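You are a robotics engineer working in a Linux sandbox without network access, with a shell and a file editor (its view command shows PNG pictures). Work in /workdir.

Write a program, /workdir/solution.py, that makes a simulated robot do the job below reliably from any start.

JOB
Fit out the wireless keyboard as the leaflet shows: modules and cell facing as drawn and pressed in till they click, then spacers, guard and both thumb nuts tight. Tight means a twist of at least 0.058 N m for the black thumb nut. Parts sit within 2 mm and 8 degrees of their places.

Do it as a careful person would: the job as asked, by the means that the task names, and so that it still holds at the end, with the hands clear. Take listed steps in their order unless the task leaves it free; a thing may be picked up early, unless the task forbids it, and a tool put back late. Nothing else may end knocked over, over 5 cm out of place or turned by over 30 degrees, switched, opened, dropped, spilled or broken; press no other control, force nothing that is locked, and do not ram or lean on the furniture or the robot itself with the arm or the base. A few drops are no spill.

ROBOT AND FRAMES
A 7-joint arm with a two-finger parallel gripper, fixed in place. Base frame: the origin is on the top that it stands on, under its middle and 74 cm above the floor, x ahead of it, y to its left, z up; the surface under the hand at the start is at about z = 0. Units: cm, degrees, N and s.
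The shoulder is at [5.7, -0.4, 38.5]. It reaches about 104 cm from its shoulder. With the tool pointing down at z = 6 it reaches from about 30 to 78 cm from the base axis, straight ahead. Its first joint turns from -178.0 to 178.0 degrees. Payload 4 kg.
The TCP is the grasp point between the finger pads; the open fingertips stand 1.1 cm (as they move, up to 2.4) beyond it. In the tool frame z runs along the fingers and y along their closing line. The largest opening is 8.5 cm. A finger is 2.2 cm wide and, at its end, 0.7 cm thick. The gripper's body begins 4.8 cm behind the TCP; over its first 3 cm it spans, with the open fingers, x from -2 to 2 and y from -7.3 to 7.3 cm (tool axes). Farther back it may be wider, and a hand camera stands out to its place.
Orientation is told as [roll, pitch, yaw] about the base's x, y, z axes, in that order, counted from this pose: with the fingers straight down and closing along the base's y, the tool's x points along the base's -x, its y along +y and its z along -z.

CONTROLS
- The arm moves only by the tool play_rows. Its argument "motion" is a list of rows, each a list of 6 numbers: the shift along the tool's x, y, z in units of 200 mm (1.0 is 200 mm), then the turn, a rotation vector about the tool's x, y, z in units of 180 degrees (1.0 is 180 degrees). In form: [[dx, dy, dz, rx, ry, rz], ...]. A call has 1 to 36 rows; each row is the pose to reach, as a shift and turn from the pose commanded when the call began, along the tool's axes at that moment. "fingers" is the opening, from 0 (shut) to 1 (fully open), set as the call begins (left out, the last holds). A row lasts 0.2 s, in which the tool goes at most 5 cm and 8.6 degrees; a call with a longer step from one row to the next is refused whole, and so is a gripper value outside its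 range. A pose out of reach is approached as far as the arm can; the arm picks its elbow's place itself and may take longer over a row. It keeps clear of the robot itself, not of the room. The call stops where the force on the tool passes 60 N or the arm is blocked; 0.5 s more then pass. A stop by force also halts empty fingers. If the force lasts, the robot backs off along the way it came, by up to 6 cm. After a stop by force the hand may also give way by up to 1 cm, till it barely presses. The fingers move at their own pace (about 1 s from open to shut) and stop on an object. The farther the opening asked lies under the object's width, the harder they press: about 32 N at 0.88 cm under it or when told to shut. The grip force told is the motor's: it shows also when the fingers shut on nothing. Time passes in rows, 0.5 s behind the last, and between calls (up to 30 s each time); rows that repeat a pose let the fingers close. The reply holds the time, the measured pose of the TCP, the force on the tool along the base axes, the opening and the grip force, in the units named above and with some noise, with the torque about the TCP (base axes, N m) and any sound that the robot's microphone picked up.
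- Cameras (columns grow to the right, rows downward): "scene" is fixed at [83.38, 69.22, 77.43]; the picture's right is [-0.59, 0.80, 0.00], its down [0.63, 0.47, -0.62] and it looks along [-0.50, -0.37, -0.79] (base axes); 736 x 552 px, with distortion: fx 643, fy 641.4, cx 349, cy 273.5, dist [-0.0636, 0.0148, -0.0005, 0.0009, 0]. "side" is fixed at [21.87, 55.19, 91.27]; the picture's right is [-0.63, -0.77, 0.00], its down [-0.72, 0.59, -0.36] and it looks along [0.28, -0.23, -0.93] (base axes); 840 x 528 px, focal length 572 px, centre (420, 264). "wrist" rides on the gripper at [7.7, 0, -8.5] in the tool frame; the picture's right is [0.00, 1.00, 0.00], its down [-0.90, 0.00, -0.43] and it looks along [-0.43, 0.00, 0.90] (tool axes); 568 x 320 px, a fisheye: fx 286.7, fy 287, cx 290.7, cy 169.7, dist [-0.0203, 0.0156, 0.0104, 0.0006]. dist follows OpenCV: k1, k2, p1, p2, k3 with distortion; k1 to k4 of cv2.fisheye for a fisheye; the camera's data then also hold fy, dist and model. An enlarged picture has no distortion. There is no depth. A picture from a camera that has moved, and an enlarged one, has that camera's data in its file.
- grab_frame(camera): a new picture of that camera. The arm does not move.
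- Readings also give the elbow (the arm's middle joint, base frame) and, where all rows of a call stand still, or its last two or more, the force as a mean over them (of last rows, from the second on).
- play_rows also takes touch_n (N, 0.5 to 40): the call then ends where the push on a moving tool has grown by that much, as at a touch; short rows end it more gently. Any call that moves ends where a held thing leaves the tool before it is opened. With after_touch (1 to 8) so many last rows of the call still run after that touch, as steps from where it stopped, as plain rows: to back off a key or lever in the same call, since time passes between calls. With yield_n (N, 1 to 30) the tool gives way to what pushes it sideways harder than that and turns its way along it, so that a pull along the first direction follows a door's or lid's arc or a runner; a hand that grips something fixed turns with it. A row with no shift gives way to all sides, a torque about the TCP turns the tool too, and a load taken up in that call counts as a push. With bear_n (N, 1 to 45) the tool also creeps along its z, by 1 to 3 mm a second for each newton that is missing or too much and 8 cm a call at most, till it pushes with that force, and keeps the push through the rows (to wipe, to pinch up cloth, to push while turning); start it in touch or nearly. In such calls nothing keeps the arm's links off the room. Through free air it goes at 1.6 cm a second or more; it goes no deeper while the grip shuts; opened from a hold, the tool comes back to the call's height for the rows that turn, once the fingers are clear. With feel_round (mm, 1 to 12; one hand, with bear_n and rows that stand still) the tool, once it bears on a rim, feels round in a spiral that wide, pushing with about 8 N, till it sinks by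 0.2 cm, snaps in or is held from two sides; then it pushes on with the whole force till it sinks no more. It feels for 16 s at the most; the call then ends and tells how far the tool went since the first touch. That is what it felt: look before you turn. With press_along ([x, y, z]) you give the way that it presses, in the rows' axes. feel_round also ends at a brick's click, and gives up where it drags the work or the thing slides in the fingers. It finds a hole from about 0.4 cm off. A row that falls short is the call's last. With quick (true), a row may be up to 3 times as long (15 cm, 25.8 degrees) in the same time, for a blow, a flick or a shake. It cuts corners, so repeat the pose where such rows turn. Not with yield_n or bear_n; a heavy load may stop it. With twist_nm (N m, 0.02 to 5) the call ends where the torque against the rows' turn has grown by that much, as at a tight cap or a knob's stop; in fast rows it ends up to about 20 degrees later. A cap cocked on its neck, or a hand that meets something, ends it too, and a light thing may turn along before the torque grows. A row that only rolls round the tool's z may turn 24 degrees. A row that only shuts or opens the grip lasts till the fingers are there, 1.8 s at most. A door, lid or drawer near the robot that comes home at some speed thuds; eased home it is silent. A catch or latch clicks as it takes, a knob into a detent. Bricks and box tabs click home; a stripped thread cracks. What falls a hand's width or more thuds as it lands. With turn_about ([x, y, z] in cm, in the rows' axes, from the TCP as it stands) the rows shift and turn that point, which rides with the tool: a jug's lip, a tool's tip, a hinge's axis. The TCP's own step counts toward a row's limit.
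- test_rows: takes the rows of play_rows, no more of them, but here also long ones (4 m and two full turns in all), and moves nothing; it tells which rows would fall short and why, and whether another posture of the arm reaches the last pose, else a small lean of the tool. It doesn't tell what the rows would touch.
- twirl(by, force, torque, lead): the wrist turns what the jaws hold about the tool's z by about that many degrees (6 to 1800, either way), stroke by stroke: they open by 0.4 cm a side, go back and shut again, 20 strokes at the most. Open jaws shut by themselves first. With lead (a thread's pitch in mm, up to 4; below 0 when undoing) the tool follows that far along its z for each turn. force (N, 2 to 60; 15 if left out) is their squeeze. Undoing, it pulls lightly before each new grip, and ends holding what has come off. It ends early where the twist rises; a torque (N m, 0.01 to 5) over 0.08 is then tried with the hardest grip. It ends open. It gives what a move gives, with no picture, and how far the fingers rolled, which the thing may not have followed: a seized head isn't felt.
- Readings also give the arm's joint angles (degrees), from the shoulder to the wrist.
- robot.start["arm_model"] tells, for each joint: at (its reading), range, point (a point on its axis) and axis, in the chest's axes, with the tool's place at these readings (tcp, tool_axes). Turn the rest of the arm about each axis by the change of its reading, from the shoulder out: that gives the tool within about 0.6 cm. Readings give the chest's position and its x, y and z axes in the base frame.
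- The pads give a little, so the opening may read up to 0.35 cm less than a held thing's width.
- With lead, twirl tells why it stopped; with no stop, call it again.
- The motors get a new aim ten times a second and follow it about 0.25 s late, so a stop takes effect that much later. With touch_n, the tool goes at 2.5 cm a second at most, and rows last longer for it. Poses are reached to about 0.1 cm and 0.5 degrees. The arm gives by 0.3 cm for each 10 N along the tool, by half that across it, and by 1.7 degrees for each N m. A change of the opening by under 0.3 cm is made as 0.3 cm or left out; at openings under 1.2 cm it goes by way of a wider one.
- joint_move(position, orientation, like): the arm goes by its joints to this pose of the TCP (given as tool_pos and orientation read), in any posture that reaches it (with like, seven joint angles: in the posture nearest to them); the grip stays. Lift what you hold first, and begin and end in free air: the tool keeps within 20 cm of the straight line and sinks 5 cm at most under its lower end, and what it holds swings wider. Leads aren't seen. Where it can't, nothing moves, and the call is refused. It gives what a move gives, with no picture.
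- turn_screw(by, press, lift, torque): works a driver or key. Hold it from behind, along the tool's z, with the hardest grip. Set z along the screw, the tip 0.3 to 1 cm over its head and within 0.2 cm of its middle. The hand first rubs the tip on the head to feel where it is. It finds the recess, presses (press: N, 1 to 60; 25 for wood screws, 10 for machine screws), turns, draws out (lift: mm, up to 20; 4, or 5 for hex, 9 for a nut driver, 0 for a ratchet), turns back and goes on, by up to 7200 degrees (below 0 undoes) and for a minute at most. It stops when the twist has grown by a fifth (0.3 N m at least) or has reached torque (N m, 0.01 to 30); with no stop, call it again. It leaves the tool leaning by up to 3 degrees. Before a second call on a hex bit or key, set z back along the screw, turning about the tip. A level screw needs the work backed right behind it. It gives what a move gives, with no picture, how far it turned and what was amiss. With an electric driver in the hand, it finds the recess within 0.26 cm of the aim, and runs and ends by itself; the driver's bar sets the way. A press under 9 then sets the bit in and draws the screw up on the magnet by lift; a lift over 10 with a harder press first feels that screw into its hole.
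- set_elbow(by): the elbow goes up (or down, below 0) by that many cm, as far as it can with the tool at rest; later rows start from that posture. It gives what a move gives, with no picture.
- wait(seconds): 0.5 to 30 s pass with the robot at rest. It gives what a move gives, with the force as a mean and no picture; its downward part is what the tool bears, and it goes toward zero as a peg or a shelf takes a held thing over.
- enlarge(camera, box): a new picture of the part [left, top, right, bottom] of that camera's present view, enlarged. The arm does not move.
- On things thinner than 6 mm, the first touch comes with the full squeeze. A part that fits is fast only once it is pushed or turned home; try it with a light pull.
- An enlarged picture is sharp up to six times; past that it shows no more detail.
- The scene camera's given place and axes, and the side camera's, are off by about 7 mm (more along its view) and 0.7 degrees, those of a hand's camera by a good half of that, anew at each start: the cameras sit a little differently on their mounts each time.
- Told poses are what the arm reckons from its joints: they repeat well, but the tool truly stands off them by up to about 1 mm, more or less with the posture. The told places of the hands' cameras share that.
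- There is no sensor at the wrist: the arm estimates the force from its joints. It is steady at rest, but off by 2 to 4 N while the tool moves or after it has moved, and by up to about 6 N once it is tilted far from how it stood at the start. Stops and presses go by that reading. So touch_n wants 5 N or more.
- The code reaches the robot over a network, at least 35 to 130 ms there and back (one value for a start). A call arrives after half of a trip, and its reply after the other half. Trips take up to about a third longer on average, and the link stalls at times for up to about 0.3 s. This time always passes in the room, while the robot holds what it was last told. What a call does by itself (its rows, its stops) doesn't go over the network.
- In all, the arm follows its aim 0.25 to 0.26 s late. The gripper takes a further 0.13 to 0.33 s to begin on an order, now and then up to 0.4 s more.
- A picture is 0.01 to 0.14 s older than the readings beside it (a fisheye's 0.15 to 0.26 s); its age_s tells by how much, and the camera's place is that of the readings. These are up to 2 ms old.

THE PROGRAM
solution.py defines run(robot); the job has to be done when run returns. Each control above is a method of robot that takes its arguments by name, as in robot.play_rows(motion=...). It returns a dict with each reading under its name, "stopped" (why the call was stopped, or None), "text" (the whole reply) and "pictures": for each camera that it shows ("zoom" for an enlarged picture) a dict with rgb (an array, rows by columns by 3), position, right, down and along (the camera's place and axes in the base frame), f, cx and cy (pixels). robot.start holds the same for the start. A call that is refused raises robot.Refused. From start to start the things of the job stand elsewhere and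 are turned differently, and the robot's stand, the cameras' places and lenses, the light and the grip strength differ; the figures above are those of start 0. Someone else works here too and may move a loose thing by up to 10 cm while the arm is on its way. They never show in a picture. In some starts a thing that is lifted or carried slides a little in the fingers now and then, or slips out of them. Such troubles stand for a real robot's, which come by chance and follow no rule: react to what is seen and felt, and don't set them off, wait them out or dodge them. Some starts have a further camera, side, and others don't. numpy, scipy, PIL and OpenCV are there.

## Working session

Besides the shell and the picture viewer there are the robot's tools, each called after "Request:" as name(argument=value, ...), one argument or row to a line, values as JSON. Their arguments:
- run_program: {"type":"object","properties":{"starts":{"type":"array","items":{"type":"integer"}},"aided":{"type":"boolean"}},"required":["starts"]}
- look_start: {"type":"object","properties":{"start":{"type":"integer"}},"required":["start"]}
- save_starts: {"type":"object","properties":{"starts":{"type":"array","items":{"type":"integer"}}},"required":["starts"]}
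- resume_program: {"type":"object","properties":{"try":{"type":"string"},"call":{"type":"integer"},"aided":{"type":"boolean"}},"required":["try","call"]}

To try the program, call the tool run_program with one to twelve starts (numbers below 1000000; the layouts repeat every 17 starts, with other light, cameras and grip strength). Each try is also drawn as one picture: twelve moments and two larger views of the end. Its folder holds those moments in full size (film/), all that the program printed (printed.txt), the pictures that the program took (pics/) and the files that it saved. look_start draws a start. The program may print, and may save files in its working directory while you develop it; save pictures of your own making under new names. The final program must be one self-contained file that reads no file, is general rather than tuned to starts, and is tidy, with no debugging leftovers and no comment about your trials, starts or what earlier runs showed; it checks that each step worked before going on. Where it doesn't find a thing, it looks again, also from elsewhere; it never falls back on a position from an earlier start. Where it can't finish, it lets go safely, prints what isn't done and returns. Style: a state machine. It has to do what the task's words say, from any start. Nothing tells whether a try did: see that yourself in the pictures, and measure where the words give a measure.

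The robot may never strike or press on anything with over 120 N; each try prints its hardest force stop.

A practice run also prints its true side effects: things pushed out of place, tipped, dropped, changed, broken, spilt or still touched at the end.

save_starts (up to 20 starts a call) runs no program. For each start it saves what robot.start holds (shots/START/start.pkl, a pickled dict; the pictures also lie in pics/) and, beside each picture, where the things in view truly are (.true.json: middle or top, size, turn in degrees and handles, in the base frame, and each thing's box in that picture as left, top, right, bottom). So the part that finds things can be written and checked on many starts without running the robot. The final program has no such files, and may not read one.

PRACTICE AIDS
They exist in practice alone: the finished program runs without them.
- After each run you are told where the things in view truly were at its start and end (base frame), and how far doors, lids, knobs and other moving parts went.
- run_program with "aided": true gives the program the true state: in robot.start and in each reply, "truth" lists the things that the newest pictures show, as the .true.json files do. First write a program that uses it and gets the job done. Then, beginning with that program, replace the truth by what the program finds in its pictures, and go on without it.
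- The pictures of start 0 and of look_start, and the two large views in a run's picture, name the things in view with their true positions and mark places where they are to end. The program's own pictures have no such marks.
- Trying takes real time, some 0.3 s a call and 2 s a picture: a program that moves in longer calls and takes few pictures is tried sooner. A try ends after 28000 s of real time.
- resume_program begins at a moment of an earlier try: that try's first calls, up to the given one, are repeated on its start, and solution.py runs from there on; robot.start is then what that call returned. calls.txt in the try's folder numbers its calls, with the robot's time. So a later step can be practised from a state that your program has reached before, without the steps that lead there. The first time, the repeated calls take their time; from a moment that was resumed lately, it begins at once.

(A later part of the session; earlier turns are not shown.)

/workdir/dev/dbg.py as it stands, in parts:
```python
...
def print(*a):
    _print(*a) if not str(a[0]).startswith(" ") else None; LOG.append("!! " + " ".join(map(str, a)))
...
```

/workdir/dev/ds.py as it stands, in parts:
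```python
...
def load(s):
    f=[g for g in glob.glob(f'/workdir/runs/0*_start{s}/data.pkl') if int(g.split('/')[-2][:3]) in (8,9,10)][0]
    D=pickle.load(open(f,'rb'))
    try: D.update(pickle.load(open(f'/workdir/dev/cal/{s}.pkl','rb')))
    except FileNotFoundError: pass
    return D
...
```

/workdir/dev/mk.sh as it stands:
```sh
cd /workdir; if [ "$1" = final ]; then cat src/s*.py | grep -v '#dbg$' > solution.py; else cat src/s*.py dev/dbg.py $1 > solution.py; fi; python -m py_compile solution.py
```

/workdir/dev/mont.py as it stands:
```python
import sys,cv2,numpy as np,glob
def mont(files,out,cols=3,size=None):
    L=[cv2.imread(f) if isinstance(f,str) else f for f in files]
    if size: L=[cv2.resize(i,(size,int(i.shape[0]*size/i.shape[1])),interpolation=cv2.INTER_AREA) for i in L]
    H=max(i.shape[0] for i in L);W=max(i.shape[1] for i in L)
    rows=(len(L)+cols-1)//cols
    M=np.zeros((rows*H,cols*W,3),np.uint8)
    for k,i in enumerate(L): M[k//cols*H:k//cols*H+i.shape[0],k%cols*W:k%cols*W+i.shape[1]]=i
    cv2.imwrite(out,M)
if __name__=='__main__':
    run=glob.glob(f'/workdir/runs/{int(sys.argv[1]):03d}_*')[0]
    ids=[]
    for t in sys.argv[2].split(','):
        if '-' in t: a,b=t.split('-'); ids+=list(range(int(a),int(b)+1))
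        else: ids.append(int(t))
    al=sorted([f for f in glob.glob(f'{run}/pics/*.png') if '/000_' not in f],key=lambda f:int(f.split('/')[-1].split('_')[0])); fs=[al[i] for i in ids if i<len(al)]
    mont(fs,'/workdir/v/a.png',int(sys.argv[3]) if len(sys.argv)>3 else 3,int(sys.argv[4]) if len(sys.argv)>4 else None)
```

```bash
cd /workdir; head -c 29000 src/s6_job.py
```

```text
# ---------------------------------------------------------------- finding the parts

class Finder:
    """Looks for loose parts and enters them in the room."""
    AREAS = [(-22, 0), (22, 0), (0, 0), (-22, -20), (22, -20), (-36, 14), (36, 14), (0, -22), (-44, -6), (44, -6)]

    def __init__(self, eyes, room):
        self.eyes, self.room = eyes, room

    def ground(self, spot):
        return np.median(self.room.floor(ring(0.6, 0, 9, spot[:2])[:, :2], ("board", "fixtures", "keyboard", "guard")))

    def taken(self, spot, within):
        return any(norm(T[:3, 3] - spot) < within for name, (_, T) in self.room.things.items() if name in PART_NAMES)

    def examine(self, step, spot):
        """Looks closely at a spot; tells whether the part lies there."""
        shape, fits = SHAPES[step.kind], []
        views = self.eyes.look(spot, 14, 29, 3) if step.kind == "guard" else self.eyes.look(spot, 4.2)
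        if len(views) < 2:
            return False
        seeds = [point for _, point in blobs(step.kind, views, self.room, spot, 4) if norm(point - spot) < 3][:1] or [spot]
        for seed in seeds:
            fits.append(recognise(step.kind, views, seed, self.ground(seed)))
            if len(seeds) < 3 and norm(fits[-1].pose[:2, 3] - seed[:2]) > 0.6:
                seeds.append(fits[-1].pose[:3, 3])
        fit = max(fits, key=lambda fit: fit.credit * (not self.taken(fit.pose[:3, 3], 0.9)))
        note(f"examine {step.name}: credit {fit.credit:.2f} support {fit.support:.2f} tilt {angle(fit.pose[:3, 2], Z):.0f} yaw {heading(fit.pose[:3, 0]):.0f}", fit.pose[:3, 3], len(fits))  #dbg
        if fit.credit < 0.55 * shape.bulk ** 2 or self.taken(fit.pose[:3, 3], 0.9):
            return False
        corners = carry(fit.pose, shape.corners)
        sunk = (self.room.floor(corners[:, :2], ("board",)) - corners[:, 2]).max()
        self.room.things[step.name] = shape, nudged(fit.pose, Z * sunk * (0 < sunk < 0.25))
        return True

    def search(self, steps, middle, radius, tries=4):
        """Surveys an area, then examines the likeliest spots for each part; tells whether all were found."""
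        views = self.eyes.look(middle, radius, 2 * radius)
        for step in steps if views else ():
            spots = [spot for _, spot in blobs(step.kind, views, self.room, middle, radius) if not self.taken(spot, 1.2)]
            any(self.examine(step, spot) for spot in spots[:tries])
        return all(step.name in self.room.things for step in steps)

    def find(self, step, last_seen):
        """Looks where the part was last seen, then round there, then all over the work place."""
        kit = self.room.things["board"][1]
        if last_seen is not None:
            spot = np.r_[last_seen[:2, 3], self.ground(last_seen[:3, 3]) + 0.7]
            if self.examine(step, spot) or self.search([step], spot, 11 + SHAPES[step.kind].radius, 3):
                return True
        areas = sorted(self.AREAS, key=lambda area: np.hypot(area[0] - 8 * step.side, area[1]))
        return any(self.search([step], carry(kit, [*area, BOARD_TOP]), 19) for area in areas)


# ---------------------------------------------------------------- the job

# A step's seat is the part's final pose in the kit's frame. Coming down, the part first meets the keyboard at the height
# entry above its seat, and it comes to rest at the height landing, from where it has to be pressed or screwed home.
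Step = collections.namedtuple("Step", "name kind seat entry landing side")
STEPS = [Step(f"{paint} module", paint, pose([x, ROW, SOCKET_TOP + 0.33]), 0.55, 0.43, -1) for paint, (x, *_) in SOCKETS.items()] \
    + [Step("cell", "cell", pose([HOLDER, ROW, DECK + 0.86]), 1.25, 0.49, -1)] \
    + [Step(f"{side} spacer", "spacer", pose([x, ROW, DECK + 1.0], turn(Z * 30)), 2.89, 0, 1) for side, x in zip(SIDES, STUDS)] \
    + [Step("guard", "guard", pose([0, ROW, DECK + 2.15]), 0.89, 0, 0)] \
    + [Step(f"{side} thumb nut", "nut", pose([x, ROW, DECK + 3.18]), 0.59, 0.42, 1) for side, x in zip(SIDES, STUDS)]
PART_NAMES = [step.name for step in STEPS]
CLICKING = (*SOCKETS, "cell")
PITCH_MM, TIGHT_NM = 0.7, 0.1
MOST_SETBACKS, MOST_PICKS = 10, 14


class Job:
    """The state machine. Each state is a method that returns the next one; a Setback leads to recover."""

    def __init__(self, robot):
        self.arm, self.room = Arm(robot), Room()
        self.pilot = Pilot(self.arm, Kinematics(robot.start), self.room)
        self.eyes = Eyes(self.arm, self.pilot, self.room)
        self.planner, self.finder = Planner(self.pilot, self.room), Finder(self.eyes, self.room)
        self.cameras = itertools.cycle([camera for camera in ("scene", "side") if camera in self.eyes.lenses])
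        self.todo, self.kit, self.ready = list(STEPS), None, False
        self.held, self.width, self.last_seen, self.placed = None, 0, None, None
        self.setbacks, self.picks, self.shunned, self.clicks, self.presses = 0, 0, [], 0, 0

    def run(self):
        state = self.find_kit
        state = getattr(self, "first", state)  #dbg
        while state:
            keep(self, state)  #dbg
            try:
                state = state()
            except Setback as setback:
                print(f"{state.__name__}: {setback}")
                self.setbacks += 1
                state = self.recover if self.setbacks <= MOST_SETBACKS else self.finish

    @property
    def step(self):
        return self.todo[0]

    @property
    def shape(self):
        return SHAPES[self.step.kind]

    @property
    def seat(self):
        return self.room.things["keyboard"][1] @ self.step.seat

    @property
    def clicked(self):
        return self.arm.clicks > self.clicks

    # -------- getting to know the place

    def find_kit(self):
        self.furnish(self.eyes.find_board(next(self.cameras)))
        self.room.things["leaflet"] = LEAFLET_ZONE, self.kit
        self.arm.glide(nudged(self.arm.pose, Z * max(0, 37 - self.arm.pose[2, 3])), 3)
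        above = self.kit @ pose([0, -4, 36], hand_axes(-90))
        self.pilot.hub = self.pilot.posture(nudged(above, -8 * Z))
        self.pilot.travel(above)
        return self.calibrate

    def furnish(self, kit):
        self.kit = kit
        self.room.things.update(board=(BOARD, kit), fixtures=(FIXTURES, kit), keyboard=(KEYBOARD, kit))

    def calibrate(self):
        self.furnish(self.eyes.calibrate(self.kit))
        self.room.things["leaflet"] = LEAFLET, self.eyes.find_leaflet(self.kit)
        self.ready, self.setbacks = True, 0
        note("kit", self.kit[:3, 3], heading(self.kit[:3, 0]))  #dbg
        return self.survey

    def survey(self):
        self.finder.find(next(step for step in STEPS if step.kind == "guard"), self.kit @ pose([0, RAILS, 0]))
        for side in (1, -1):
            self.finder.search([step for step in STEPS if step.side == side], carry(self.kit, [22 * side, 0, BOARD_TOP]), 19)
        return self.begin_step

    def begin_step(self):
        if not self.todo:
            return self.finish
        self.setbacks, self.picks, self.shunned, self.last_seen = 0, 0, [], None
        self.clicks, self.presses = self.arm.clicks, 0
        return self.pick if self.step.name in self.room.things else self.locate

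    def locate(self):
        """Finds the part anew, and goes on with whatever it still needs."""
        name, kind = self.step.name, self.step.kind
        self.room.things.pop(name, None)
        if not self.finder.find(self.step, self.last_seen):
            self.setbacks += 3
            raise Setback(f"the {name} was not found")
        self.last_seen = self.room.things[name][1]
        aside, above, tilt = self.misfit(self.last_seen)
        if aside > 0.3 or tilt > 12 or not -0.3 < above < self.step.entry + 0.15:
            return self.pick
        self.placed = self.seat_like(self.last_seen)
        if kind == "nut":
            return self.take_nut
        if kind in CLICKING and self.presses < (2 if above < 0.3 or self.clicked else aside < 0.2):
            return self.press_home
        return self.end_step if above < 0.15 or self.clicked else self.pick

    # -------- handling a part

    def pick(self):
        name, kind = self.step.name, self.step.kind
        self.last_seen = T = self.room.things[name][1]
        self.picks, self.clicks, self.presses = self.picks + 1, self.arm.clicks, 0
        if self.picks > MOST_PICKS:
            return self.finish
        grasp = self.planner.choose(name, kind, T, self.shunned)
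        if grasp is None:
            raise Setback(f"there is no room to grip the {name}")
        note(f"grasp width {grasp.width:.1f} open {grasp.opening:.1f} lean {angle((T @ grasp.grip)[:3, 2], -Z):.0f} work {grasp.work:.1f} cost {grasp.cost:.2f}")  #dbg
        self.arm.fingers(grasp.opening)
        self.pilot.travel(nudged(T @ grasp.grip, Z * HOVER), grasp.posture)
        fit = Fit(self.shape, T, [self.snap(T)], (14, 10, 6, 4, 3, 2), (0.15, 0.15, 0.02, 0.3, 0.3, 2))
        note(f"hover support {fit.support:.2f}", gap(T, fit.pose))  #dbg
        if fit.support < 0.4 or norm(gap(T, fit.pose)[:3]) > 0.3:
            raise Setback(f"the {name} is not where it was")
        T = fit.pose
        self.shunned.append(T @ grasp.grip)
        self.reach_down(T @ grasp.grip, grasp)
        self.arm.fingers(0)
        note("shut", self.arm.opening, self.arm.reply["grasp_force"])  #dbg
        width = max(self.arm.opening, EMPTY + 0.35) if grasp.work == ROUGH_WORK else grasp.width
        if abs(self.arm.opening - width) > 0.3:
            self.arm.fingers(grasp.opening)
            raise Setback(f"the fingers did not close on the {name} as planned")
        del self.room.things[name]
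        self.hold(inverse(self.arm.pose) @ T, width)
        self.arm.glide(nudged(self.arm.pose, Z * HOVER), 0.7)
        if not self.measure_held():
            raise Setback(f"the {name} was not made out between the fingers")
        self.shunned.pop()
        return self.lay_down if grasp.work else self.bring

    def reach_down(self, T, grasp):
        """Lowers the open fingers round the part; where they must come close to the floor, they feel for it."""
        self.arm.settle(nudged(T, Z * HOVER))
        if self.arm.feel(0.15 - HOVER, 0.25) and self.arm.pose[2, 3] > T[2, 3] + 0.3:
            raise Setback("the fingers met something on the way down")
        shut, spread = (carry(T, finger_points(round(opening, 2))) for opening in (grasp.width, grasp.opening))
        spare = (shut[:, 2] - self.room.floor(shut[:, :2], ("board",))).min()
        growth = spread[:, 2].min() - shut[:, 2].min()
        if spare < 0.2 and self.arm.feel(-(spare + growth + 0.5), 0.08):
            note(f"floor felt; spare {spare:.2f} growth {growth:.2f} change {self.arm.pose[2, 3] - T[2, 3] + growth + spare:.2f}")  #dbg
            self.arm.glide(nudged(self.arm.pose, Z * (growth + 0.03)), 0.2)
        else:
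            self.arm.glide(T, 0.2)
            self.arm.settle(T)

    def hold(self, held, width):
        self.held, self.width = held, width
        self.pilot.load = np.zeros((0, 3)) if held is None else carry(held, self.shape.corners)

    def snap(self, T):
        return self.eyes.snap(T[:3, 3], 20 if self.step.kind == "guard" else self.shape.radius + 1.0)

    def feel_held(self):
        if self.arm.opening < self.width - 0.35:
            raise Setback(f"the {self.step.name} has left the fingers")

    def measure_held(self):
        """Looks where the part is between the fingers; tells whether it was made out."""
        self.arm.rest()
        self.feel_held()
        T = self.arm.pose @ self.held
        fit = follow(self.step.kind, self.snap(T), T, self.arm.pose)
        note(f"held support {fit.support:.2f}", gap(self.held, inverse(self.arm.pose) @ fit.pose))  #dbg
        if fit.support > 0.42:
            self.hold(inverse(self.arm.pose) @ fit.pose, self.width)
        return fit.support > 0.42

    def let_go(self):
        self.last_seen = self.arm.pose @ self.held
        self.arm.fingers(self.width + 0.7)
        self.hold(None, 0)
        self.arm.rest()
        self.arm.glide(nudged(self.arm.pose, Z * HOVER), 0.7)

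    def lay_down(self):
        way, T, rest = self.planner.laying(self.step.name, self.step.kind, self.held, self.width)
        self.arm.trace(way)
        sure = self.measure_held()
        lowest = min(carry(T, self.pilot.load)[:, 2].min() + 0.1, carry(T, finger_points(round(self.width, 2)))[:, 2].min() - 0.05)
        floor = T[2, 3] - lowest + self.kit[2, 3] + BOARD_TOP
        if self.arm.feel(floor - self.arm.pose[2, 3], 0.2):
            note("touched", self.arm.pose[2, 3] - floor)  #dbg
            obstacle = f"obstacle {self.step.name} {self.picks}"
            if sure and self.arm.pose[2, 3] > floor + 0.7 and obstacle not in self.room.things:
                self.room.things[obstacle] = OBSTACLE, level(rest, 0)
                raise Setback("the place to lay the part down is not free")
        self.let_go()
        self.last_seen = rest
        return self.locate

    # -------- fitting a part

    def seat_like(self, T):
        """Of the poses in which the part sits right, the one most like T."""
        return min((self.seat @ pose(R=like) for like in likes(self.step.kind, True)), key=lambda seat: norm(gap(seat, T)[3:]))

    def misfit(self, T):
        """How far the part is beside its seat and above it, and how far it is turned from it."""
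        offset = gap(self.seat_like(T), T)
        return norm(offset[:2]), offset[2], norm(offset[3:])

    def sight_keyboard(self):
        """Takes the keyboard's pose as the hand's camera sees it from here: it has play in its nest, and the arm has small errors."""
        view, before = self.eyes.snap(self.seat[:3, 3], 5), self.room.things["keyboard"][1]
        things = [(self.shape, self.arm.pose @ self.held)] + [self.room.things[step.name] for step in STEPS if step not in self.todo]
        view.masks += [(shape, T) for shape, T in things if "glass" not in shape.paints]
        guesses = [before] + sweep_level(KEYBOARD, before, [view], (0.35, 0.35), (0,), 0.05)
        fit = max((Fit(KEYBOARD, guess, [view], (8, 6, 4, 3, 2), (0.15, 0.15, 0.02, 0.05, 0.05, 0.2)) for guess in guesses),
                  key=lambda fit: fit.support)
        note(f"keyboard support {fit.support:.2f}", carry(fit.pose, self.step.seat[:3, 3]) - self.seat[:3, 3], gap(self.kit, fit.pose))  #dbg
        if fit.support > 0.45:
            self.room.things["keyboard"] = KEYBOARD, level(fit.pose, self.kit[2, 3])

    def over_seat(self, seat, height):
        """The hand's pose with the held part that far above its entry to the seat."""
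        return nudged(seat @ inverse(self.held), Z * (self.step.entry + height))

    def bring(self):
        for self.placed in self.planner.seatings(self.step, self.seat, self.held, self.width)[:12]:
            way = self.pilot.way(self.over_seat(self.placed, HOVER), HOVER + self.step.entry)
            if way:
                self.arm.trace(way)
                return self.line_up
        return self.lay_down

    def line_up(self):
        for height in (1.0, 0.4):
            if not self.measure_held():
                raise Setback(f"the {self.step.name} was not made out between the fingers")
            if height < 1.0:
                self.sight_keyboard()
            seatings = self.planner.seatings(self.step, self.seat, self.held, self.width)
            if not seatings or norm(gap(self.arm.pose, self.over_seat(seatings[0], 0))[3:]) > 35:
                raise Setback(f"the {self.step.name} has slid in the fingers")
            self.placed = seatings[0]
            self.arm.glide(self.over_seat(self.placed, height), height / 2)
        self.arm.settle(self.over_seat(self.placed, 0.4))
        return self.set_down

    def offset(self):
        """Where the held part is, counted from its seat."""
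        return gap(self.placed, self.arm.pose @ self.held)[:3]

    def set_down(self):
        """Lowers the part till it is borne; if it has come down on a rim, it feels round for its hole."""
        name, kind, _, entry, landing, _ = self.step
        self.arm.feel(landing - 0.45 - self.offset()[2], 0.06 if kind in SOCKETS else 0.15)
        note(f"touch {self.arm.stopped is not None} landing {landing}", gap(self.placed, self.arm.pose @ self.held))  #dbg
        if kind not in CLICKING and self.offset()[2] > min(landing + 0.25, entry - 0.07):
            self.arm.bear(8, feel_round=2.5)
            note(f"felt round", self.offset(), self.arm.reply["text"][-200:])  #dbg
        if self.offset()[2] > landing + (0.12 if kind == "nut" else 0.35):
            raise Setback(f"the {name} did not go into its place")
        self.feel_held()
        if kind == "nut":
            return self.tighten
        if kind in SOCKETS:
            self.plug_in()
        self.let_go()
        if kind not in CLICKING:
            return self.check
        if not self.clicked and not self.stands(nudged(self.placed, Z * landing), [self.snap(self.placed)]):
            raise Setback(f"the {name} does not stand on its seat")
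        return self.press_home

    def plug_in(self):
        """Pushes the held module into its socket. Where it stays on the rim, it feels round for the mouth."""
        top = self.arm.pose[2, 3]
        for search in (0, 3, 4):
            if search:
                self.arm.bear(14, feel_round=search)
                note(f"felt round {search}", self.offset(), self.arm.reply["force"], self.arm.stopped)  #dbg
            for force in (16, 22, 26):
                self.arm.bear(force, yield_n=2)
                note(f"plug {force}", self.offset(), self.arm.reply["force"])  #dbg
                if self.clicked or force > 16 and self.arm.pose[2, 3] < top - 0.15:
                    return self.arm.bear(4)
                if self.offset()[2] > self.step.entry - 0.04:
                    break
        raise Setback(f"the {self.step.name} did not find its socket")

    def above_seat(self, opening, tips):
        """Brings the fingers over the part on its seat; gives the pose with the fingertips at that point, counted from the seat."""
        self.arm.fingers(opening)
        poses = [self.seat @ pose(tips + Z * tip_depth(opening), hand_axes(azimuth)) for azimuth in (-90, 90, 0, 180)]
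        for T in sorted(poses[:2], key=lambda T: norm(gap(self.arm.pose, T)[3:])) + poses[2:]:
            above = nudged(T, Z * HOVER)
            if norm(gap(self.arm.pose, above) * [1, 1, 1, 0.1, 0.1, 0.1]) < 2.5:
                self.arm.glide(above, 0.5)
            else:
                q = self.pilot.approach(T, HOVER, self.arm.joints)
                if q is None:
                    continue
                self.pilot.travel(above, q)
            self.arm.settle(above)
            return T
        raise Setback("the seat is out of reach")

    def press_home(self):
        """Presses the part that stands loose on its seat with the shut fingertips, harder and harder till it clicks."""
        name, kind, _, _, landing, _ = self.step
        over = np.array([0, -0.25 if kind in SOCKETS else 0, 5])
        T = self.above_seat(0, over - Z * self.shape.cast(over, -Z[None])[1][0])
        self.arm.feel(-HOVER - 0.2, 0.2)
        note("top", self.arm.pose[2, 3] - T[2, 3])  #dbg
        if self.arm.pose[2, 3] > T[2, 3] + landing + 0.35:
            raise Setback("the fingers met something on the way down")
        for force in (24, 30, 36):
            if force == 24 or not self.clicked:
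                self.arm.bear(force, yield_n=2)
                note(f"bear {force}", self.arm.pose[2, 3] - T[2, 3], self.arm.reply["force"])  #dbg
        self.arm.bear(4)
        note("eased", self.arm.pose[2, 3] - T[2, 3], self.arm.reply["force"])  #dbg
        self.arm.glide(nudged(self.arm.pose, Z * HOVER), 0.7)
        self.arm.fingers(4)
        self.last_seen, self.presses = self.placed, self.presses + 1
        if not self.clicked:
            raise Setback(f"the {name} did not click")
        return self.check

    def take_nut(self):
        T = self.above_seat(2.5, Z * (self.misfit(self.last_seen)[1] - 0.4))
        if self.arm.feel(-HOVER, 0.25) and self.arm.pose[2, 3] > T[2, 3] + 0.3:
            raise Setback("the fingers met something on the way down")
        return self.tighten

    def tighten(self):
        """Turns the nut till it is tight, and once more to make sure."""
        self.last_seen, stops = self.placed, 0
        self.hold(None, 0)
        for _ in range(7):
            self.arm.call("twirl", by=120 if stops else 720, force=15, torque=TIGHT_NM, lead=PITCH_MM)
            stops = stops + 1 if "twist" in (self.arm.stopped or "") else 0
            note("twirl", self.arm.reply.get("fingers rolled"), self.arm.stopped, self.arm.pose[2, 3])  #dbg
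            if stops == 2:
                self.arm.glide(nudged(self.arm.pose, Z * HOVER), 0.7)
                return self.check
        raise Setback(f"the {self.step.name} did not come tight")

    def stands(self, T, views):
        """Whether the views show the part in that pose."""
        guesses = [T] + sweep_level(self.shape, T, views, (0.15, 0.15), (0,), 0.03)
        fit = max((Fit(self.shape, guess, views, (8, 6, 4, 3, 2), (0.1, 0.1, 0.05 if len(views) < 2 else 0.3, 1, 1, 5)) for guess in guesses),
                  key=lambda fit: fit.support)
        offset = gap(T, fit.pose)
        note(f"stands support {fit.support:.2f}", offset)  #dbg
        return fit.support > 0.42 and norm(offset[:2]) < 0.2 and abs(offset[2]) < 0.2 and angle(fit.pose[:3, 2], T[:3, 2]) < 7

    def check(self):
        self.room.things[self.step.name] = self.shape, self.placed
        if not self.stands(self.placed, [self.snap(self.placed)]):
            views = self.eyes.look(self.placed[:3, 3], self.shape.radius + 2.5, 19 + self.shape.radius / 2)
            if not views or not self.stands(self.placed, views):
                raise Setback(f"the {self.step.name} does not look seated")
        return self.end_step

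    def end_step(self):
        self.room.things[self.step.name] = self.shape, self.placed
        self.todo.pop(0)
        return self.begin_step

    # -------- when things go wrong, and the end

    def back_off(self):
        """Lifts the hand clear; it lets go of a part that has latched or does not come along."""
        if self.held is not None:
            self.arm.call("wait", seconds=1)
            self.last_seen = self.arm.pose @ self.held
            if self.arm.opening < EMPTY or self.clicked:
                self.let_go()
            elif self.arm.opening < self.width - 0.35:
                self.width = self.arm.opening
        if self.room.clearance(carry(self.arm.pose, self.pilot.hand())) < 2.5 and self.arm.feel(HOVER, 0.3, 12) and self.held is not None:
            self.let_go()

    def recover(self):
        if not self.ready:
            return self.find_kit
        self.back_off()
        return self.locate if self.held is None else self.lay_down

    def finish(self):
        try:
            if self.ready and self.todo:
                self.back_off()
            if self.held is not None:
                self.lay_down()
            if self.pilot.hub is not None:
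                self.pilot.travel(self.pilot.kinematics.forward(self.pilot.hub)[0], self.pilot.hub)
        except Setback as setback:
            print(f"finish: {setback}")
            if self.held is not None:
                self.arm.feel(-self.arm.pose[2, 3], 0.4)
                self.let_go()
        print("Not done: " + ", ".join(step.name for step in self.todo) if self.todo else "The keyboard is fitted out.")


def run(robot):
    Job(robot).run()
```

```bash
cd /workdir; tail -c +29001 src/s6_job.py
```

```text
(no output)
```

```bash
cd /workdir; cat src/s2_vision.py
```

```text
# ---------------------------------------------------------------- pictures

class View:
    """An enlarged picture and the pose of the camera that took it."""

    def __init__(self, picture, correction, white=(1, 1, 1)):
        axes = np.array([picture["right"], picture["down"], picture["along"]]).T
        self.told = pose(picture["position"], Rotation.from_matrix(axes).as_matrix())
        self.pose = self.told @ correction
        self.f, self.centre = picture["f"], np.array([picture["cx"], picture["cy"]])
        self.image = cv2.GaussianBlur(np.float32(picture["rgb"] / white), (0, 0), 0.8)
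        self.size = np.array(self.image.shape[1::-1])
        self.masks = []

    @property
    def eye(self):
        return self.pose[:3, 3]

    def project(self, points):
        q = (points - self.eye) @ self.pose[:3, :3]
        return q[..., :2] / np.maximum(q[..., 2:], 1e-3) * self.f + self.centre

    def rays(self, pixels):
        flat = (pixels - self.centre) / self.f
        return unit(np.concatenate([flat, np.ones_like(flat[..., :1])], -1) @ self.pose[:3, :3].T)

    def holds(self, pixels, border=3):
        return ((pixels >= border) & (pixels < self.size - border)).all(-1)

    def scale(self, point):
        """Pixels for each cm at that point."""
        return self.f / ((point - self.eye) @ self.pose[:3, 2])

    def sample(self, pixels, blur=0.0):
        image = cv2.GaussianBlur(self.image, (0, 0), blur) if blur > 0.5 else self.image
        pixels = pixels.astype(np.float32)
        return cv2.remap(image, pixels[..., 0], pixels[..., 1], cv2.INTER_LINEAR, borderMode=cv2.BORDER_REPLICATE)

    def edge_map(self, faint):
        """At each pixel a vector at twice the angle of the edge there, of length 1 for a clear one."""
        smooth = cv2.GaussianBlur(self.image, (0, 0), 1.1)
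        dx, dy = (cv2.Sobel(smooth, -1, *order) / (smooth.mean(2, keepdims=True) + 40) for order in ((1, 0), (0, 1)))
        twofold = np.dstack([(dx * dx - dy * dy).sum(2), 2 * (dx * dy).sum(2)])
        return twofold / (norm(twofold)[..., None] + faint)

    def cast(self, shape, T, rays):
        return shape.cast(carry(inverse(T), self.eye), rays @ T[:3, :3])

    def hidden(self, rays, depth):
        """Which rays meet one of the things in front (masks) short of the given depth."""
        covered = np.zeros(len(rays), bool)
        for shape, T in self.masks:
            covered |= self.cast(shape, T, rays)[1] < depth
        return covered


def outline(shape, T, view, fine=True):
    """The edge points that the view shows, with their pixels and their normals in the picture."""
    index = shape.edges_seen(carry(inverse(T), view.eye), fine)
    points = carry(T, shape.dots[index])
    pixels = view.project(points)
    normals = unit(view.project(points + 0.01 * shape.tangents[index] @ T[:3, :3].T) - pixels)[:, ::-1] * [-1, 1]
    keep = view.holds(pixels, 5)
    for side in (-4, 4):
        keep &= ~view.hidden(view.rays(pixels + side * normals), norm(points - view.eye))
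    return points[keep], pixels[keep], normals[keep]


def edge_offsets(view, pixels, normals, reach):
    """Along each normal, the offset of the nearest clear edge and its contrast."""
    steps = np.arange(-np.ceil(reach) - 2, np.ceil(reach) + 3)
    line = pixels[:, None] + normals[:, None] * steps[:, None]
    across = (normals[:, ::-1] * [1, -1])[:, None]
    colour = sum(view.sample(line + w * across) for w in (-2, 0, 2)) / 3
    slope = norm(colour[:, 2:] - colour[:, :-2]) / ((colour[:, 2:] + colour[:, :-2]).mean(2) / 2 + 40)
    before, here, after = slope[:, :-2], slope[:, 1:-1], slope[:, 2:]
    steps = steps[2:-2]
    merit = np.minimum(here, 0.4) * ((here >= before) & (here > after)) * np.exp(-0.5 * (steps / (0.6 * reach)) ** 2)
    pick = np.arange(len(pixels)), merit.argmax(1)
    fine = 0.5 * (before - after)[pick] / ((before + after - 2 * here)[pick] - 1e-9)
    return steps[pick[1]] + np.clip(fine, -0.5, 0.5), here[pick] * (merit[pick] > 0)


class Fit:
    """A pose laid on the edges in pictures. support is the share of the outline that the pictures bear out.

    doubt tells how far the pose may be from T: three shifts along the axes given, and three turns about them.
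    """

    def __init__(self, shape, T, views, reaches, doubt=(1, 1, 1, 20, 20, 20), axes=np.eye(3)):
        play = [0.03 * view.scale(T[:3, 3]) if len(views) > 1 else 1e-3 for view in views for _ in "uv"]
        frame = block_diag(axes, axes, np.eye(len(play)))
        prior = frame / np.square(np.r_[doubt, play]) @ frame.T
        self.pose, self.support, self.certainty = T, 0.0, prior[:6, :6]
        self.slips = np.zeros((len(views), 2))
        for reach in reaches:
            J, offsets, contrast = (np.concatenate(column) for column in zip(*(
                self.equations(shape, view, k, reach) for k, view in enumerate(views))))
            if len(J) < 10:
                return
            clear = np.clip((contrast - 0.02) / 0.08, 0, 1)
            step, pull = np.zeros(len(prior)), prior @ np.r_[gap(self.pose, T), -self.slips.ravel()]
            for width in np.maximum(0.7, 0.6 * reach * 0.75 ** np.arange(6)):
                weights = clear / (1 + ((offsets - J @ step) / width) ** 2) ** 2 / 4
                normal = J.T @ (J * weights[:, None]) + prior
                step = np.linalg.solve(normal, J.T @ (weights * offsets) + pull)
            self.pose, self.certainty = nudged(self.pose, step[:3], step[3:6]), normal[:6, :6]
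            self.slips += step[6:].reshape(-1, 2)
            self.support = np.mean(clear * (np.abs(offsets - J @ step) < 1.2))

    def equations(self, shape, view, k, reach):
        points, pixels, normals = outline(shape, self.pose, view, reach < 6)
        if not len(points):
            return np.zeros((0, 6 + self.slips.size)), [], []
        shift = np.stack([((view.project(points + 1e-4 * e) - pixels) * normals).sum(1) for e in (X, Y, Z)], 1) / 1e-4
        spin = np.radians(np.cross(points - self.pose[:3, 3], shift))
        slip = np.kron(np.eye(len(self.slips))[k], normals)
        return (np.hstack([shift, spin, slip]), *edge_offsets(view, pixels + self.slips[k], normals, reach))


def pixel_grid(low, high, step):
    return np.dstack(np.meshgrid(np.arange(low[0], high[0], step), np.arange(low[1], high[1], step)))


def slide_onto(shape, T, view, reach, grain=0.15):
    """Slides a drawing of the shape over the picture by up to reach; gives the pose and how alike they are there."""
    middle = carry(T, shape.corners.mean(0))
    step = max(2.0, grain * view.scale(middle))
    corners = view.project(carry(T, shape.corners))
    low, high = np.maximum(corners.min(0), 0), np.minimum(corners.max(0), view.size)
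    if (high - low).min() < 8 * step:
        return T, 0.0
    grid = pixel_grid(low, high, step)
    rays = view.rays(grid.reshape(-1, 2))
    solid, depth = view.cast(shape, T, rays)
    drawing = np.float32([np.mean(COLOURS[paint]) for paint in shape.paints])[solid].reshape(grid.shape[:2])
    known = (np.isfinite(depth) & ~view.hidden(rays, depth)).reshape(grid.shape[:2]).astype(np.float32)
    margin = int(reach * view.scale(middle) / step) + 1
    seen = view.sample(pixel_grid(low - margin * step, high + margin * step, step), step / 2).mean(2)
    alike = np.nan_to_num(cv2.matchTemplate(seen, drawing, cv2.TM_CCOEFF_NORMED, mask=known), posinf=0, neginf=0)
    _, best, _, at = cv2.minMaxLoc(alike)
    ray = view.rays(view.project(middle) + (np.array(at) - margin) * step)
    return nudged(T, view.eye + ray * (middle - view.eye)[2] / ray[2] - middle), best


def sweep(shape, T, views, shifts, spins, step):
    """Of the poses shifted and turned from T, those in which the shape's outline best meets the edges."""
    maps = [cv2.GaussianBlur(view.edge_map(0.1), (0, 0), 0.5 * step * view.scale(T[:3, 3])) for view in views]
    seen, found = [], []
    for view in views:
        index = shape.edges_seen(carry(inverse(T), view.eye), False)
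        toward = carry(T, shape.dots[index]) - view.eye
        index = index[~view.hidden(unit(toward), norm(toward) - 0.05)]
        seen.append(index[np.linspace(0, len(index) - 1, min(len(index), 150)).astype(int)])
    for spin in spins if all(map(len, seen)) else ():
        turned, merit = nudged(T, spin=spin), 0
        for view, edges, index in zip(views, maps, seen):
            points = carry(turned, shape.dots[index])
            a, b = unit(view.project(points + 0.01 * shape.tangents[index] @ turned[:3, :3].T) - view.project(points)).T
            q = np.float32((points - view.eye) @ view.pose[:3, :3]) + np.float32(shifts @ view.pose[:3, :3])[:, None]
            met = cv2.remap(edges, q[..., :2] / q[..., 2:] * np.float32(view.f) + np.float32(view.centre), None, cv2.INTER_NEAREST)
            merit = merit + met.reshape(len(q), -1) @ np.float32(np.c_[b * b - a * a, -2 * a * b].ravel())
        found.append((merit.max(), nudged(turned, shifts[merit.argmax()])))
    return [T for _, T in sorted(found, key=lambda entry: -entry[0])[:3]] or [T]


def sweep_level(shape, T, views, reach, turns, step=0.3):
    """A sweep over shifts on the level and turns about the vertical."""
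    shifts = box(ladder(reach[0], step), ladder(reach[1], step), [0]) @ T[:3, :3].T
    return sweep(shape, T, views, shifts, np.outer(turns, Z), step)


def tint(colours):
    """Colours in terms that shade changes little: two ratios and a muted brightness."""
    logs = np.log(np.asarray(colours, np.float32) + 10)
    return np.stack([logs[..., 0] - logs[..., 1], logs[..., 2] - logs[..., 1], 0.15 * logs.mean(-1)], -1)


def likeness(tints, paint):
    """From 0 to 1, how well each tint goes with the range of the paint's shades."""
    least = np.full(tints.shape[:-1], np.inf, np.float32)
    shades = tint(SHADES[paint])
    for a, b in zip(shades, shades[1:]):
        share = np.clip((tints - a) @ (b - a) / ((b - a) @ (b - a)), 0, 1)
        least = np.minimum(least, norm(tints - a - share[..., None] * (b - a)))
    return 1 / (1 + (least / 0.1) ** 4)


def commonness(tints, examples):
    """From 0 to 1, how usual each tint is among the examples, or among their shadows."""
    def cells(values):
        return tuple(np.clip((values - [-1, -1, 0.3]) / 0.025, 0, [79, 79, 23]).astype(int).reshape(-1, 3).T)

    counts = np.zeros((80, 80, 24))
    for darker, weight in enumerate((1, 0.6, 0.4, 0.2, 0.1, 0.04)):
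        np.add.at(counts, cells(examples - [0, 0, 0.03 * darker]), weight / len(examples))
    return np.tanh(gaussian_filter(counts, (1.2, 1.2, 0.8))[cells(tints)] / 0.001).reshape(tints.shape[:-1])


class Pattern:
    """Spots on a shape's faces and dots on its long edges, with the directions from which each one shows."""

    def __init__(self, shape, marks):
        self.marks, self.bulk = np.array(marks), shape.bulk
        dice = np.random.default_rng(0)
        hulls = [ConvexHull(points) for points in shape.solids]
        triangles = np.vstack([hull.points[hull.simplices] for hull in hulls])
        areas = norm(np.cross(triangles[:, 1] - triangles[:, 0], triangles[:, 2] - triangles[:, 0])) / 2
        pick = np.searchsorted(np.cumsum(areas), (np.arange(500) + 0.5) / 500 * areas.sum())
        spots = (triangles[pick] * dice.dirichlet((1, 1, 1), 500)[..., None]).sum(1)
        normals = np.vstack([hull.equations[:, :3] for hull in hulls])[pick] * areas.sum() / 500
        paints = np.repeat(shape.paints, [len(hull.simplices) for hull in hulls])[pick]
        self.directions = unit(dice.normal(size=(400, 3)))
        exposed = np.array([shape.cast(eye, unit(spots - eye))[1] > norm(spots - eye) - 0.001 for eye in 19 * self.directions])
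        keep = exposed.any(0)
        self.spots, self.normals, self.exposed = np.float32(spots[keep]), np.float32(normals[keep]), exposed[:, keep]
        self.paints, self.layers = np.unique(paints[keep], return_inverse=True)
        seen = [shape.edges_seen(eye, False) for eye in 19 * self.directions]
        picks = np.array([index[np.linspace(0, len(index) - 1, 100).astype(int)] for index in seen])
        self.dots, self.tangents = np.float32(shape.dots[picks]), np.float32(shape.tangents[picks])
        self.length = np.array([len(index) for index in seen]) * 0.1


class Match:
    """Rates many poses of a pattern at once by the colours and the edges in one view."""
    STEP = 4

    def __init__(self, pattern, view, centre, radius):
        self.pattern, self.view, self.scale = pattern, view, view.scale(centre) / self.STEP
        grid = pixel_grid((0, 0), view.size, self.STEP)
        tints = tint(view.sample(grid, 1.5))
        shown = ~view.hidden(view.rays(grid.reshape(-1, 2)), norm(centre - view.eye) + 0.5).reshape(grid.shape[:2])
        around = shown & (norm(grid - view.project(centre)) > radius * view.scale(centre))
        usual = 0.25 if "glass" in pattern.paints else commonness(tints, tints[around if around.sum() > 500 else shown])
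        maps = [np.clip(np.log((likeness(tints, paint) + 0.02) / (usual + 0.02)) / 3, -1, 1) for paint in pattern.paints]
        maps += list(cv2.resize(view.edge_map(0.3), grid.shape[1::-1], interpolation=cv2.INTER_AREA).transpose(2, 0, 1))
        self.sharp = np.float32(maps) * shown

    def blur(self, width):
        self.maps = gaussian_filter(self.sharp, (0, width * self.scale, width * self.scale))
        self.maps[-2:] *= np.hypot(1, 1.6 * width * self.scale)
        self.maps[:, [0, -1]] = self.maps[:, :, [0, -1]] = 0

    def rate(self, R, t, slip=(0, 0)):
        pattern, view = self.pattern, self.view
        toward = np.float32((unit(view.eye - t)[:, None] @ R)[:, 0])
        side = (toward @ pattern.directions.T).argmax(1)
        axes, origin = np.float32(R.transpose(0, 2, 1) @ view.pose[:3, :3]), np.float32((t - view.eye) @ view.pose[:3, :3])[:, None]

        def cells(q):
            return [np.clip((q[..., k] / np.maximum(q[..., 2], 1) * view.f + view.centre[k] + slip[k]) / self.STEP + 0.5, 0, size - 1).astype(np.int32)
                    for k, size in zip((1, 0), self.maps.shape[1:])]

        rows, columns = cells(pattern.spots @ axes + origin)
        colour = (np.maximum(toward @ pattern.normals.T, 0) * pattern.exposed[side] * self.maps[pattern.layers, rows, columns]).sum(1)
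        rows, columns = cells(pattern.dots[side] @ axes + origin)
        a, b = np.moveaxis((pattern.tangents[side] @ axes)[..., :2], 2, 0)
        edge = (b * b - a * a) * self.maps[-2, rows, columns] - 2 * a * b * self.maps[-1, rows, columns]
        return colour + 0.25 * pattern.length[side] * (edge - 0.3 * (a * a + b * b)).mean(1)


def breed(matches, R, t, freedom, count):
    """Breeds the best from many guesses at a pose; gives the leading ones that differ from each other."""
    dice, marks, bulk = np.random.default_rng(0), matches[0].pattern.marks, matches[0].pattern.bulk
    stages = [(0.2, 200, 4), (0.1, 80, 5), (0.05, 30, 6), (0.025, 12, 6)] + [(0.025, 30, 8), (0.012, 20, 10)] * int(bulk > 2)
    for width, kept, rounds in stages:
        for match in matches:
            match.blur(width * bulk)
        merit = sum(match.rate(R, t) for match in matches)
        leaders = distinct(marks @ R.transpose(0, 2, 1) + t[:, None], merit, kept)
        R, t, merit = R[leaders], t[leaders], merit[leaders]
        for _ in range(rounds):
            steps = width * dice.uniform(0.2, 1, (12 * len(R), 1)) * dice.normal(size=(12 * len(R), 6)) @ freedom
            young_R, young_t = Rotation.from_rotvec(steps[:, 3:]).as_matrix() @ np.tile(R, (12, 1, 1)), np.tile(t, (12, 1)) + bulk * steps[:, :3]
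            young = sum(match.rate(young_R, young_t) for match in matches)
            best = young.reshape(12, -1).argmax(0) * len(R) + np.arange(len(R))
            better = young[best] > merit
            R[better], t[better], merit[better] = young_R[best[better]], young_t[best[better]], young[best[better]]
    return [pose(t[k], R[k]) for k in distinct(marks @ R.transpose(0, 2, 1) + t[:, None], merit, count)]


def distinct(marks, merit, count):
    order, leaders = np.argsort(-merit), []
    while len(order) and len(leaders) < count:
        leaders.append(order[0])
        order = order[norm(marks[order] - marks[order[0]]).max(1) > 0.3]
    return leaders


@functools.lru_cache(None)
def pattern_of(kind):
    return Pattern(SHAPES[kind], MARKS[kind])


def best_fit(fits, matches):
    """Of (odds, fit) pairs the likeliest fit; its credit is how well both edges and colours bear it out."""
    for odds, fit in fits:
        merit = np.mean([match.rate(fit.pose[None, :3, :3], fit.pose[None, :3, 3], slip) for match, slip in zip(matches, fit.slips)])
        fit.credit = odds * fit.support * merit
    return max((fit for _, fit in fits), key=lambda fit: fit.credit)


def recognise(kind, views, spot, ground):
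    """The fit of a part that lies about there: at rest on the ground or, less likely, leaning on something."""
    shape, dice, count = SHAPES[kind], np.random.default_rng(0), 10000
    matches = [Match(pattern_of(kind), view, spot, shape.radius + 1) for view in views]
    R, t = Rotation.random(count, random_state=0).as_matrix(), spot + dice.normal(size=(count, 3)) * [0.55, 0.55, 0.35] * shape.bulk
    fits = [(0.88, Fit(shape, T, views, (12, 8, 6, 4, 3, 2))) for T in breed(matches, R, t, np.eye(6), 3)]
    rest = (R[:, 2] @ shape.ups.T).argmax(1)
    R = Rotation.from_rotvec(dice.uniform(0, 2 * np.pi, (count, 1)) * Z).as_matrix() @ np.array([righting(up) for up in shape.ups])[rest]
    t[:, 2], propped = ground + shape.heights[rest], kind == "guard"
    fits += [(1.0, Fit(shape, T, views, (10, 8, 6, 4, 3, 2), (1, 1, 0.03 + propped, 0.3, 0.3, 20)))
             for T in breed(matches, R, t, np.diag([1, 1, propped, 0, 0, 1]), 4)]
    return best_fit(fits, matches)


def follow(kind, view, T, hand):
    """The fit of a held part that should be at T, but may have slid or swung between the pads."""
    shape, axes, step = SHAPES[kind], hand[:3, :3], 2.5 / view.scale(T[:3, 3])
    sight, closing, swing = unit(T[:3, 3] - view.eye), axes[:, 1], np.clip(115 * step / shape.radius, 1.5, 3.5)
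    doubt = (0.3, 0.03, 0.03, 0.1, 1.5, 0.2) if kind == "guard" else (0.15, 0.1, 0.06, 1, 2, 2)

    def best(starts, shifts, swings):
        guesses = [guess for start in starts for guess in sweep(shape, start, [view], shifts, np.outer(swings, closing), step)]
        return max((Fit(shape, guess, [view], (5, 4, 3, 2), doubt, axes) for guess in guesses), key=lambda fit: fit.support)

    spun = [T @ pose(R=turn(Z * spin)) for spin in (range(0, 60, 10) if kind == "spacer" else (0,))]
    stayed = best(spun, box(ladder(0.14, step), ladder(0.1, step), [0]) @ axes.T, ladder(swing, swing))
    slides = box(ladder(0.8, step), ladder(0.1, step), ladder(0.6, 0.15)) @ np.array([np.cross(closing, sight), closing, sight])
    slid = best([stayed.pose if stayed.support > 0.5 else T], slides, ladder(12 * swing, swing))
    return slid if slid.support > 1.15 * stayed.support + 0.02 else stayed


def blobs(kind, views, room, middle, radius):
    """Spots that stand out in the part's colours where no known thing has them, the strongest first."""
    grid = pixel_grid(middle[:2] - radius, middle[:2] + radius, 0.25)
    points = np.dstack([grid, room.floor(grid.reshape(-1, 2), ("board", "keyboard")).reshape(grid.shape[:2]) + 0.7])
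    strength, shown = 0, 0
    for view in views:
        pixels = view.project(points)
        rays, tints = view.rays(pixels.reshape(-1, 2)), tint(view.sample(pixels, 0.08 * view.scale(middle)))
        known = room.paints_met(view.eye, rays).reshape(grid.shape[:2])
        clear = view.holds(pixels) & ~view.hidden(rays, np.inf).reshape(known.shape) & (known != "paper")
        marks = 0
        for paint, weight in TELLTALES[kind].items():
            like = likeness(tints, paint)
            like -= cv2.morphologyEx(cv2.GaussianBlur(like, (0, 0), 1), cv2.MORPH_OPEN, np.ones((int(13 * SHAPES[kind].bulk),) * 2))
            marks += weight * np.maximum(like, 0) * cv2.erode(np.uint8(clear & (known != paint)), np.ones((4, 4)))
        marks *= np.where(np.isin(known, ("", "mat")), 1, 0.4)
        strength, shown = strength + np.sqrt(gaussian_filter(marks, 1.6 * SHAPES[kind].radius + 0.5)), shown + clear
    strength = (strength / np.maximum(shown, 1.5)) ** 2
    peaks = (strength == cv2.dilate(strength, np.ones((9, 9)))) & (strength > 0.012)
    return sorted(zip(strength[peaks], points[peaks]), key=lambda peak: -peak[0])
```

```bash
cd /workdir; sh dev/mk.sh; cat dev/t34.py; cat dev/sumup.py; cat dev/pics.py; ls runs | tail -30; ls shots | head -50
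```

```text
exec(open('/workdir/dev/off.py').read())
import re
im=np.full((1000,1400,3),255,np.uint8); px=lambda p:(int(700+p[0]*7),int(500-p[1]*7))
cv2.rectangle(im,px((-29,-11.5)),px((29,11.5)),(0,160,0),2); cv2.rectangle(im,px((-21,17)),px((21,36)),(120,120,120),1)
for g in range(-90,91,10): cv2.putText(im,str(g),(px((g,0))[0]-10,15),0,0.4,(0,0,0)); cv2.putText(im,str(g),(2,px((0,g))[1]),0,0.4,(0,0,0))
def rows(run):
    for l in open(run+'/trace.txt'):
        m=re.search(r'-> \[(.*?)\] \[(.*?)\]',l)
        if m: yield l,pose(np.array(m[1].split(','),float),Rotation.from_euler('xyz',np.array(m[2].split(','),float),degrees=True).as_matrix()@HOME)
allp=[]
for run in sorted(glob.glob('/workdir/runs/03[67]_*')+glob.glob('/workdir/runs/041_*')):
    r=run.split('/')[-1]; r=str(int(r[:3]))+'_'+r.split('start')[1]
    if r=='41_102': continue
    job=job_at(r,3); K=inverse(job.kit); P=[]
    for n,(l,T) in enumerate(rows(run)):
        if n>2: P.append(carry(K@T,HAND_BODY[::9]))
    P=np.vstack(P); print(r,P.min(0).round(0),P.max(0).round(0),'base',carry(K,[0,0,0]).round(0)); allp.append(P)
    for p in P[::3]: cv2.circle(im,px(p),1,(255,0,0) if p[2]>20 else (0,140,255),-1)
    cv2.circle(im,px(carry(K,[0,0,0])),8,(0,0,0),2)
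for r,ref in (('042_start102','41_102'),('043_start104','41_104')):
    K=inverse(job_at(ref,3).kit)
    for l,T in rows('/workdir/runs/'+r):
        if 'blocked' in l or 'passed' in l: cv2.circle(im,px(carry(K,T[:3,3])),9,(0,0,255),-1); cv2.line(im,px(carry(K,T[:3,3])),px(carry(K@T,[0,0,-30])),(0,0,255),2)
cv2.imwrite('/workdir/v/a.png',im)
"""setbacks and oddities of the given run numbers"""
import sys,glob,re
for n in sys.argv[1:]:
    for run in sorted(glob.glob(f'/workdir/runs/{int(n):03d}_*')):
        L=open(run+'/log.txt').read().split('\n'); T=open(run+'/trace.txt').read().split('\n')
        print('##',run.split('/')[-1],[l for l in L if l.strip()][-1], 'snaps',sum('snap' in l for l in L), 'felt',sum('felt round' in l for l in L))
        state=''
        for l in L:
            if l.startswith('   =='): state=l.split('call')[0].strip()+l.split('call')[1].split('t=')[0]
            if l.startswith('!! ') and not l.startswith('!!  ') and 'fitted' not in l or 'heard' in l and 'snap' not in l: print('    ',state,l[3:130])
        for l in T:
            if 'blocked' in l or 'passed' in l or 'force on the tool passed' in l: print('    T',l[:40],l[-170:])
"""python dev/pics.py RUN_START ids [cols] [size]: montage of the debug pictures"""
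import sys,pickle,glob,cv2,numpy as np
sys.path.insert(0,'/workdir/dev')
from mont import mont
def ids(s):
    out=[]
    for t in s.split(','):
        if '-' in t: a,b=t.split('-'); out+=list(range(int(a),int(b)+1))
        else: out.append(int(t))
    return out
if __name__=='__main__':
    L=[]
    specs=[a for a in sys.argv[1:] if ':' in a]; rest=[int(a) for a in sys.argv[1:] if ':' not in a]
    for spec in specs:
        r,i=spec.split(':'); a,b=r.split('_')
        S=pickle.load(open(f'/workdir/runs/{int(a):03d}_start{b}/shots.pkl','rb'))
        for k in ids(i):
            im=cv2.imdecode(S[k]['pic']['rgb'],1)[:,:,::-1].copy(); cv2.putText(im,f'{r}:{k}',(5,25),0,0.9,(0,255,255),2); L.append(im)
    mont(L,'/workdir/v/a.png',rest[0] if rest else 4,rest[1] if len(rest)>1 else 400)
036_start10
036_start2
036_start4
036_start6
036_start7
036_start9
037_start11
037_start12
037_start13
037_start14
037_start15
037_start16
037_start8
038_start12
039_start12
040_start12
041_start102
041_start103
041_start104
041_start105
041_start106
041_start107
041_start108
041_start109
041_start110
041_start111
041_start112
041_start113
042_start102
043_start104
0
1
10
11
12
13
14
15
16
17
18
19
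2
20
21
22
23
24
25
26
27
28
29
3
30
31
32
33
34
35
36
4
5
6
7
8
9
```

View /workdir/start0/pics/000_scene.png

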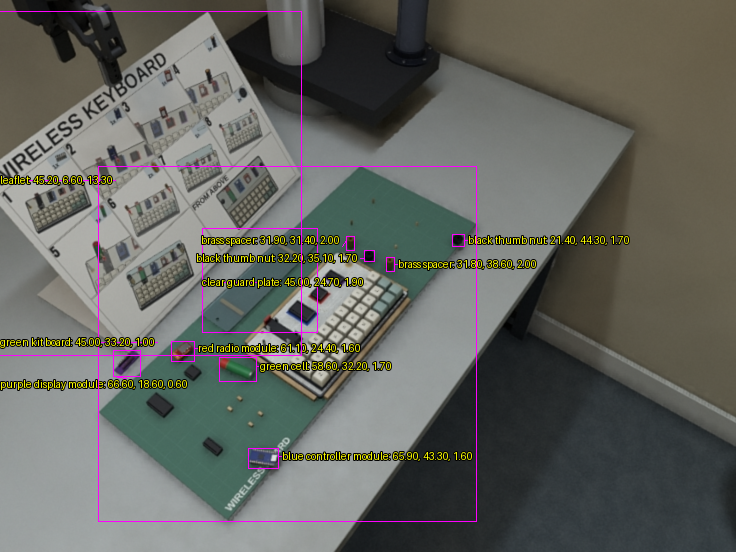

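```bash
cd /workdir; cat dev/mont.py; python - <<'E'
import sys,pickle,json,glob,numpy as np
sys.path.insert(0,'dev')
from mont import mont
L=[]
for s in range(17):
    S=pickle.load(open(f'shots/{s}/start.pkl','rb')); L.append(S['pictures']['scene']['rgb'])
    names=set()
    for f in glob.glob(f'shots/{s}/**/*.true.json',recursive=True):
        d=json.load(open(f)); d=d if isinstance(d,list) else d.get('things',d)
        for t in d: 
            names.add(t['name'])
    print(s,S['tool_pos'],[n for n in names if not any(k in n for k in ('module','spacer','nut','cell','guard','keyboard','board','leaflet'))])
mont(L[:16],'v/a.png',4,480)
E
```

```text
import sys,cv2,numpy as np,glob
def mont(files,out,cols=3,size=None):
    L=[cv2.imread(f) if isinstance(f,str) else f for f in files]
    if size: L=[cv2.resize(i,(size,int(i.shape[0]*size/i.shape[1])),interpolation=cv2.INTER_AREA) for i in L]
    H=max(i.shape[0] for i in L);W=max(i.shape[1] for i in L)
    rows=(len(L)+cols-1)//cols
    M=np.zeros((rows*H,cols*W,3),np.uint8)
    for k,i in enumerate(L): M[k//cols*H:k//cols*H+i.shape[0],k%cols*W:k%cols*W+i.shape[1]]=i
    cv2.imwrite(out,M)
if __name__=='__main__':
    run=glob.glob(f'/workdir/runs/{int(sys.argv[1]):03d}_*')[0]
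    ids=[]
    for t in sys.argv[2].split(','):
        if '-' in t: a,b=t.split('-'); ids+=list(range(int(a),int(b)+1))
        else: ids.append(int(t))
    al=sorted([f for f in glob.glob(f'{run}/pics/*.png') if '/000_' not in f],key=lambda f:int(f.split('/')[-1].split('_')[0])); fs=[al[i] for i in ids if i<len(al)]
    mont(fs,'/workdir/v/a.png',int(sys.argv[3]) if len(sys.argv)>3 else 3,int(sys.argv[4]) if len(sys.argv)>4 else None)
0 [48.02, 3.17, 31.67] []
1 [53.99, 6.08, 36.3] []
2 [40.52, 12.37, 29.57] []
3 [48.45, -6.28, 35.88] []
4 [37.51, 40.08, 33.34] []
5 [48.69, -9.94, 31.81] []
6 [44.94, 9.74, 36.3] []
7 [47.82, 27.0, 30.39] []
8 [54.07, 5.56, 32.66] []
9 [51.32, 14.87, 32.86] []
10 [46.72, 15.31, 30.19] []
11 [50.76, 9.71, 36.28] []
12 [47.53, 17.84, 28.07] []
13 [47.28, 26.87, 26.8] []
14 [54.43, -0.28, 29.68] []
15 [34.08, 30.88, 35.44] []
16 [43.07, 27.17, 25.93] []
```

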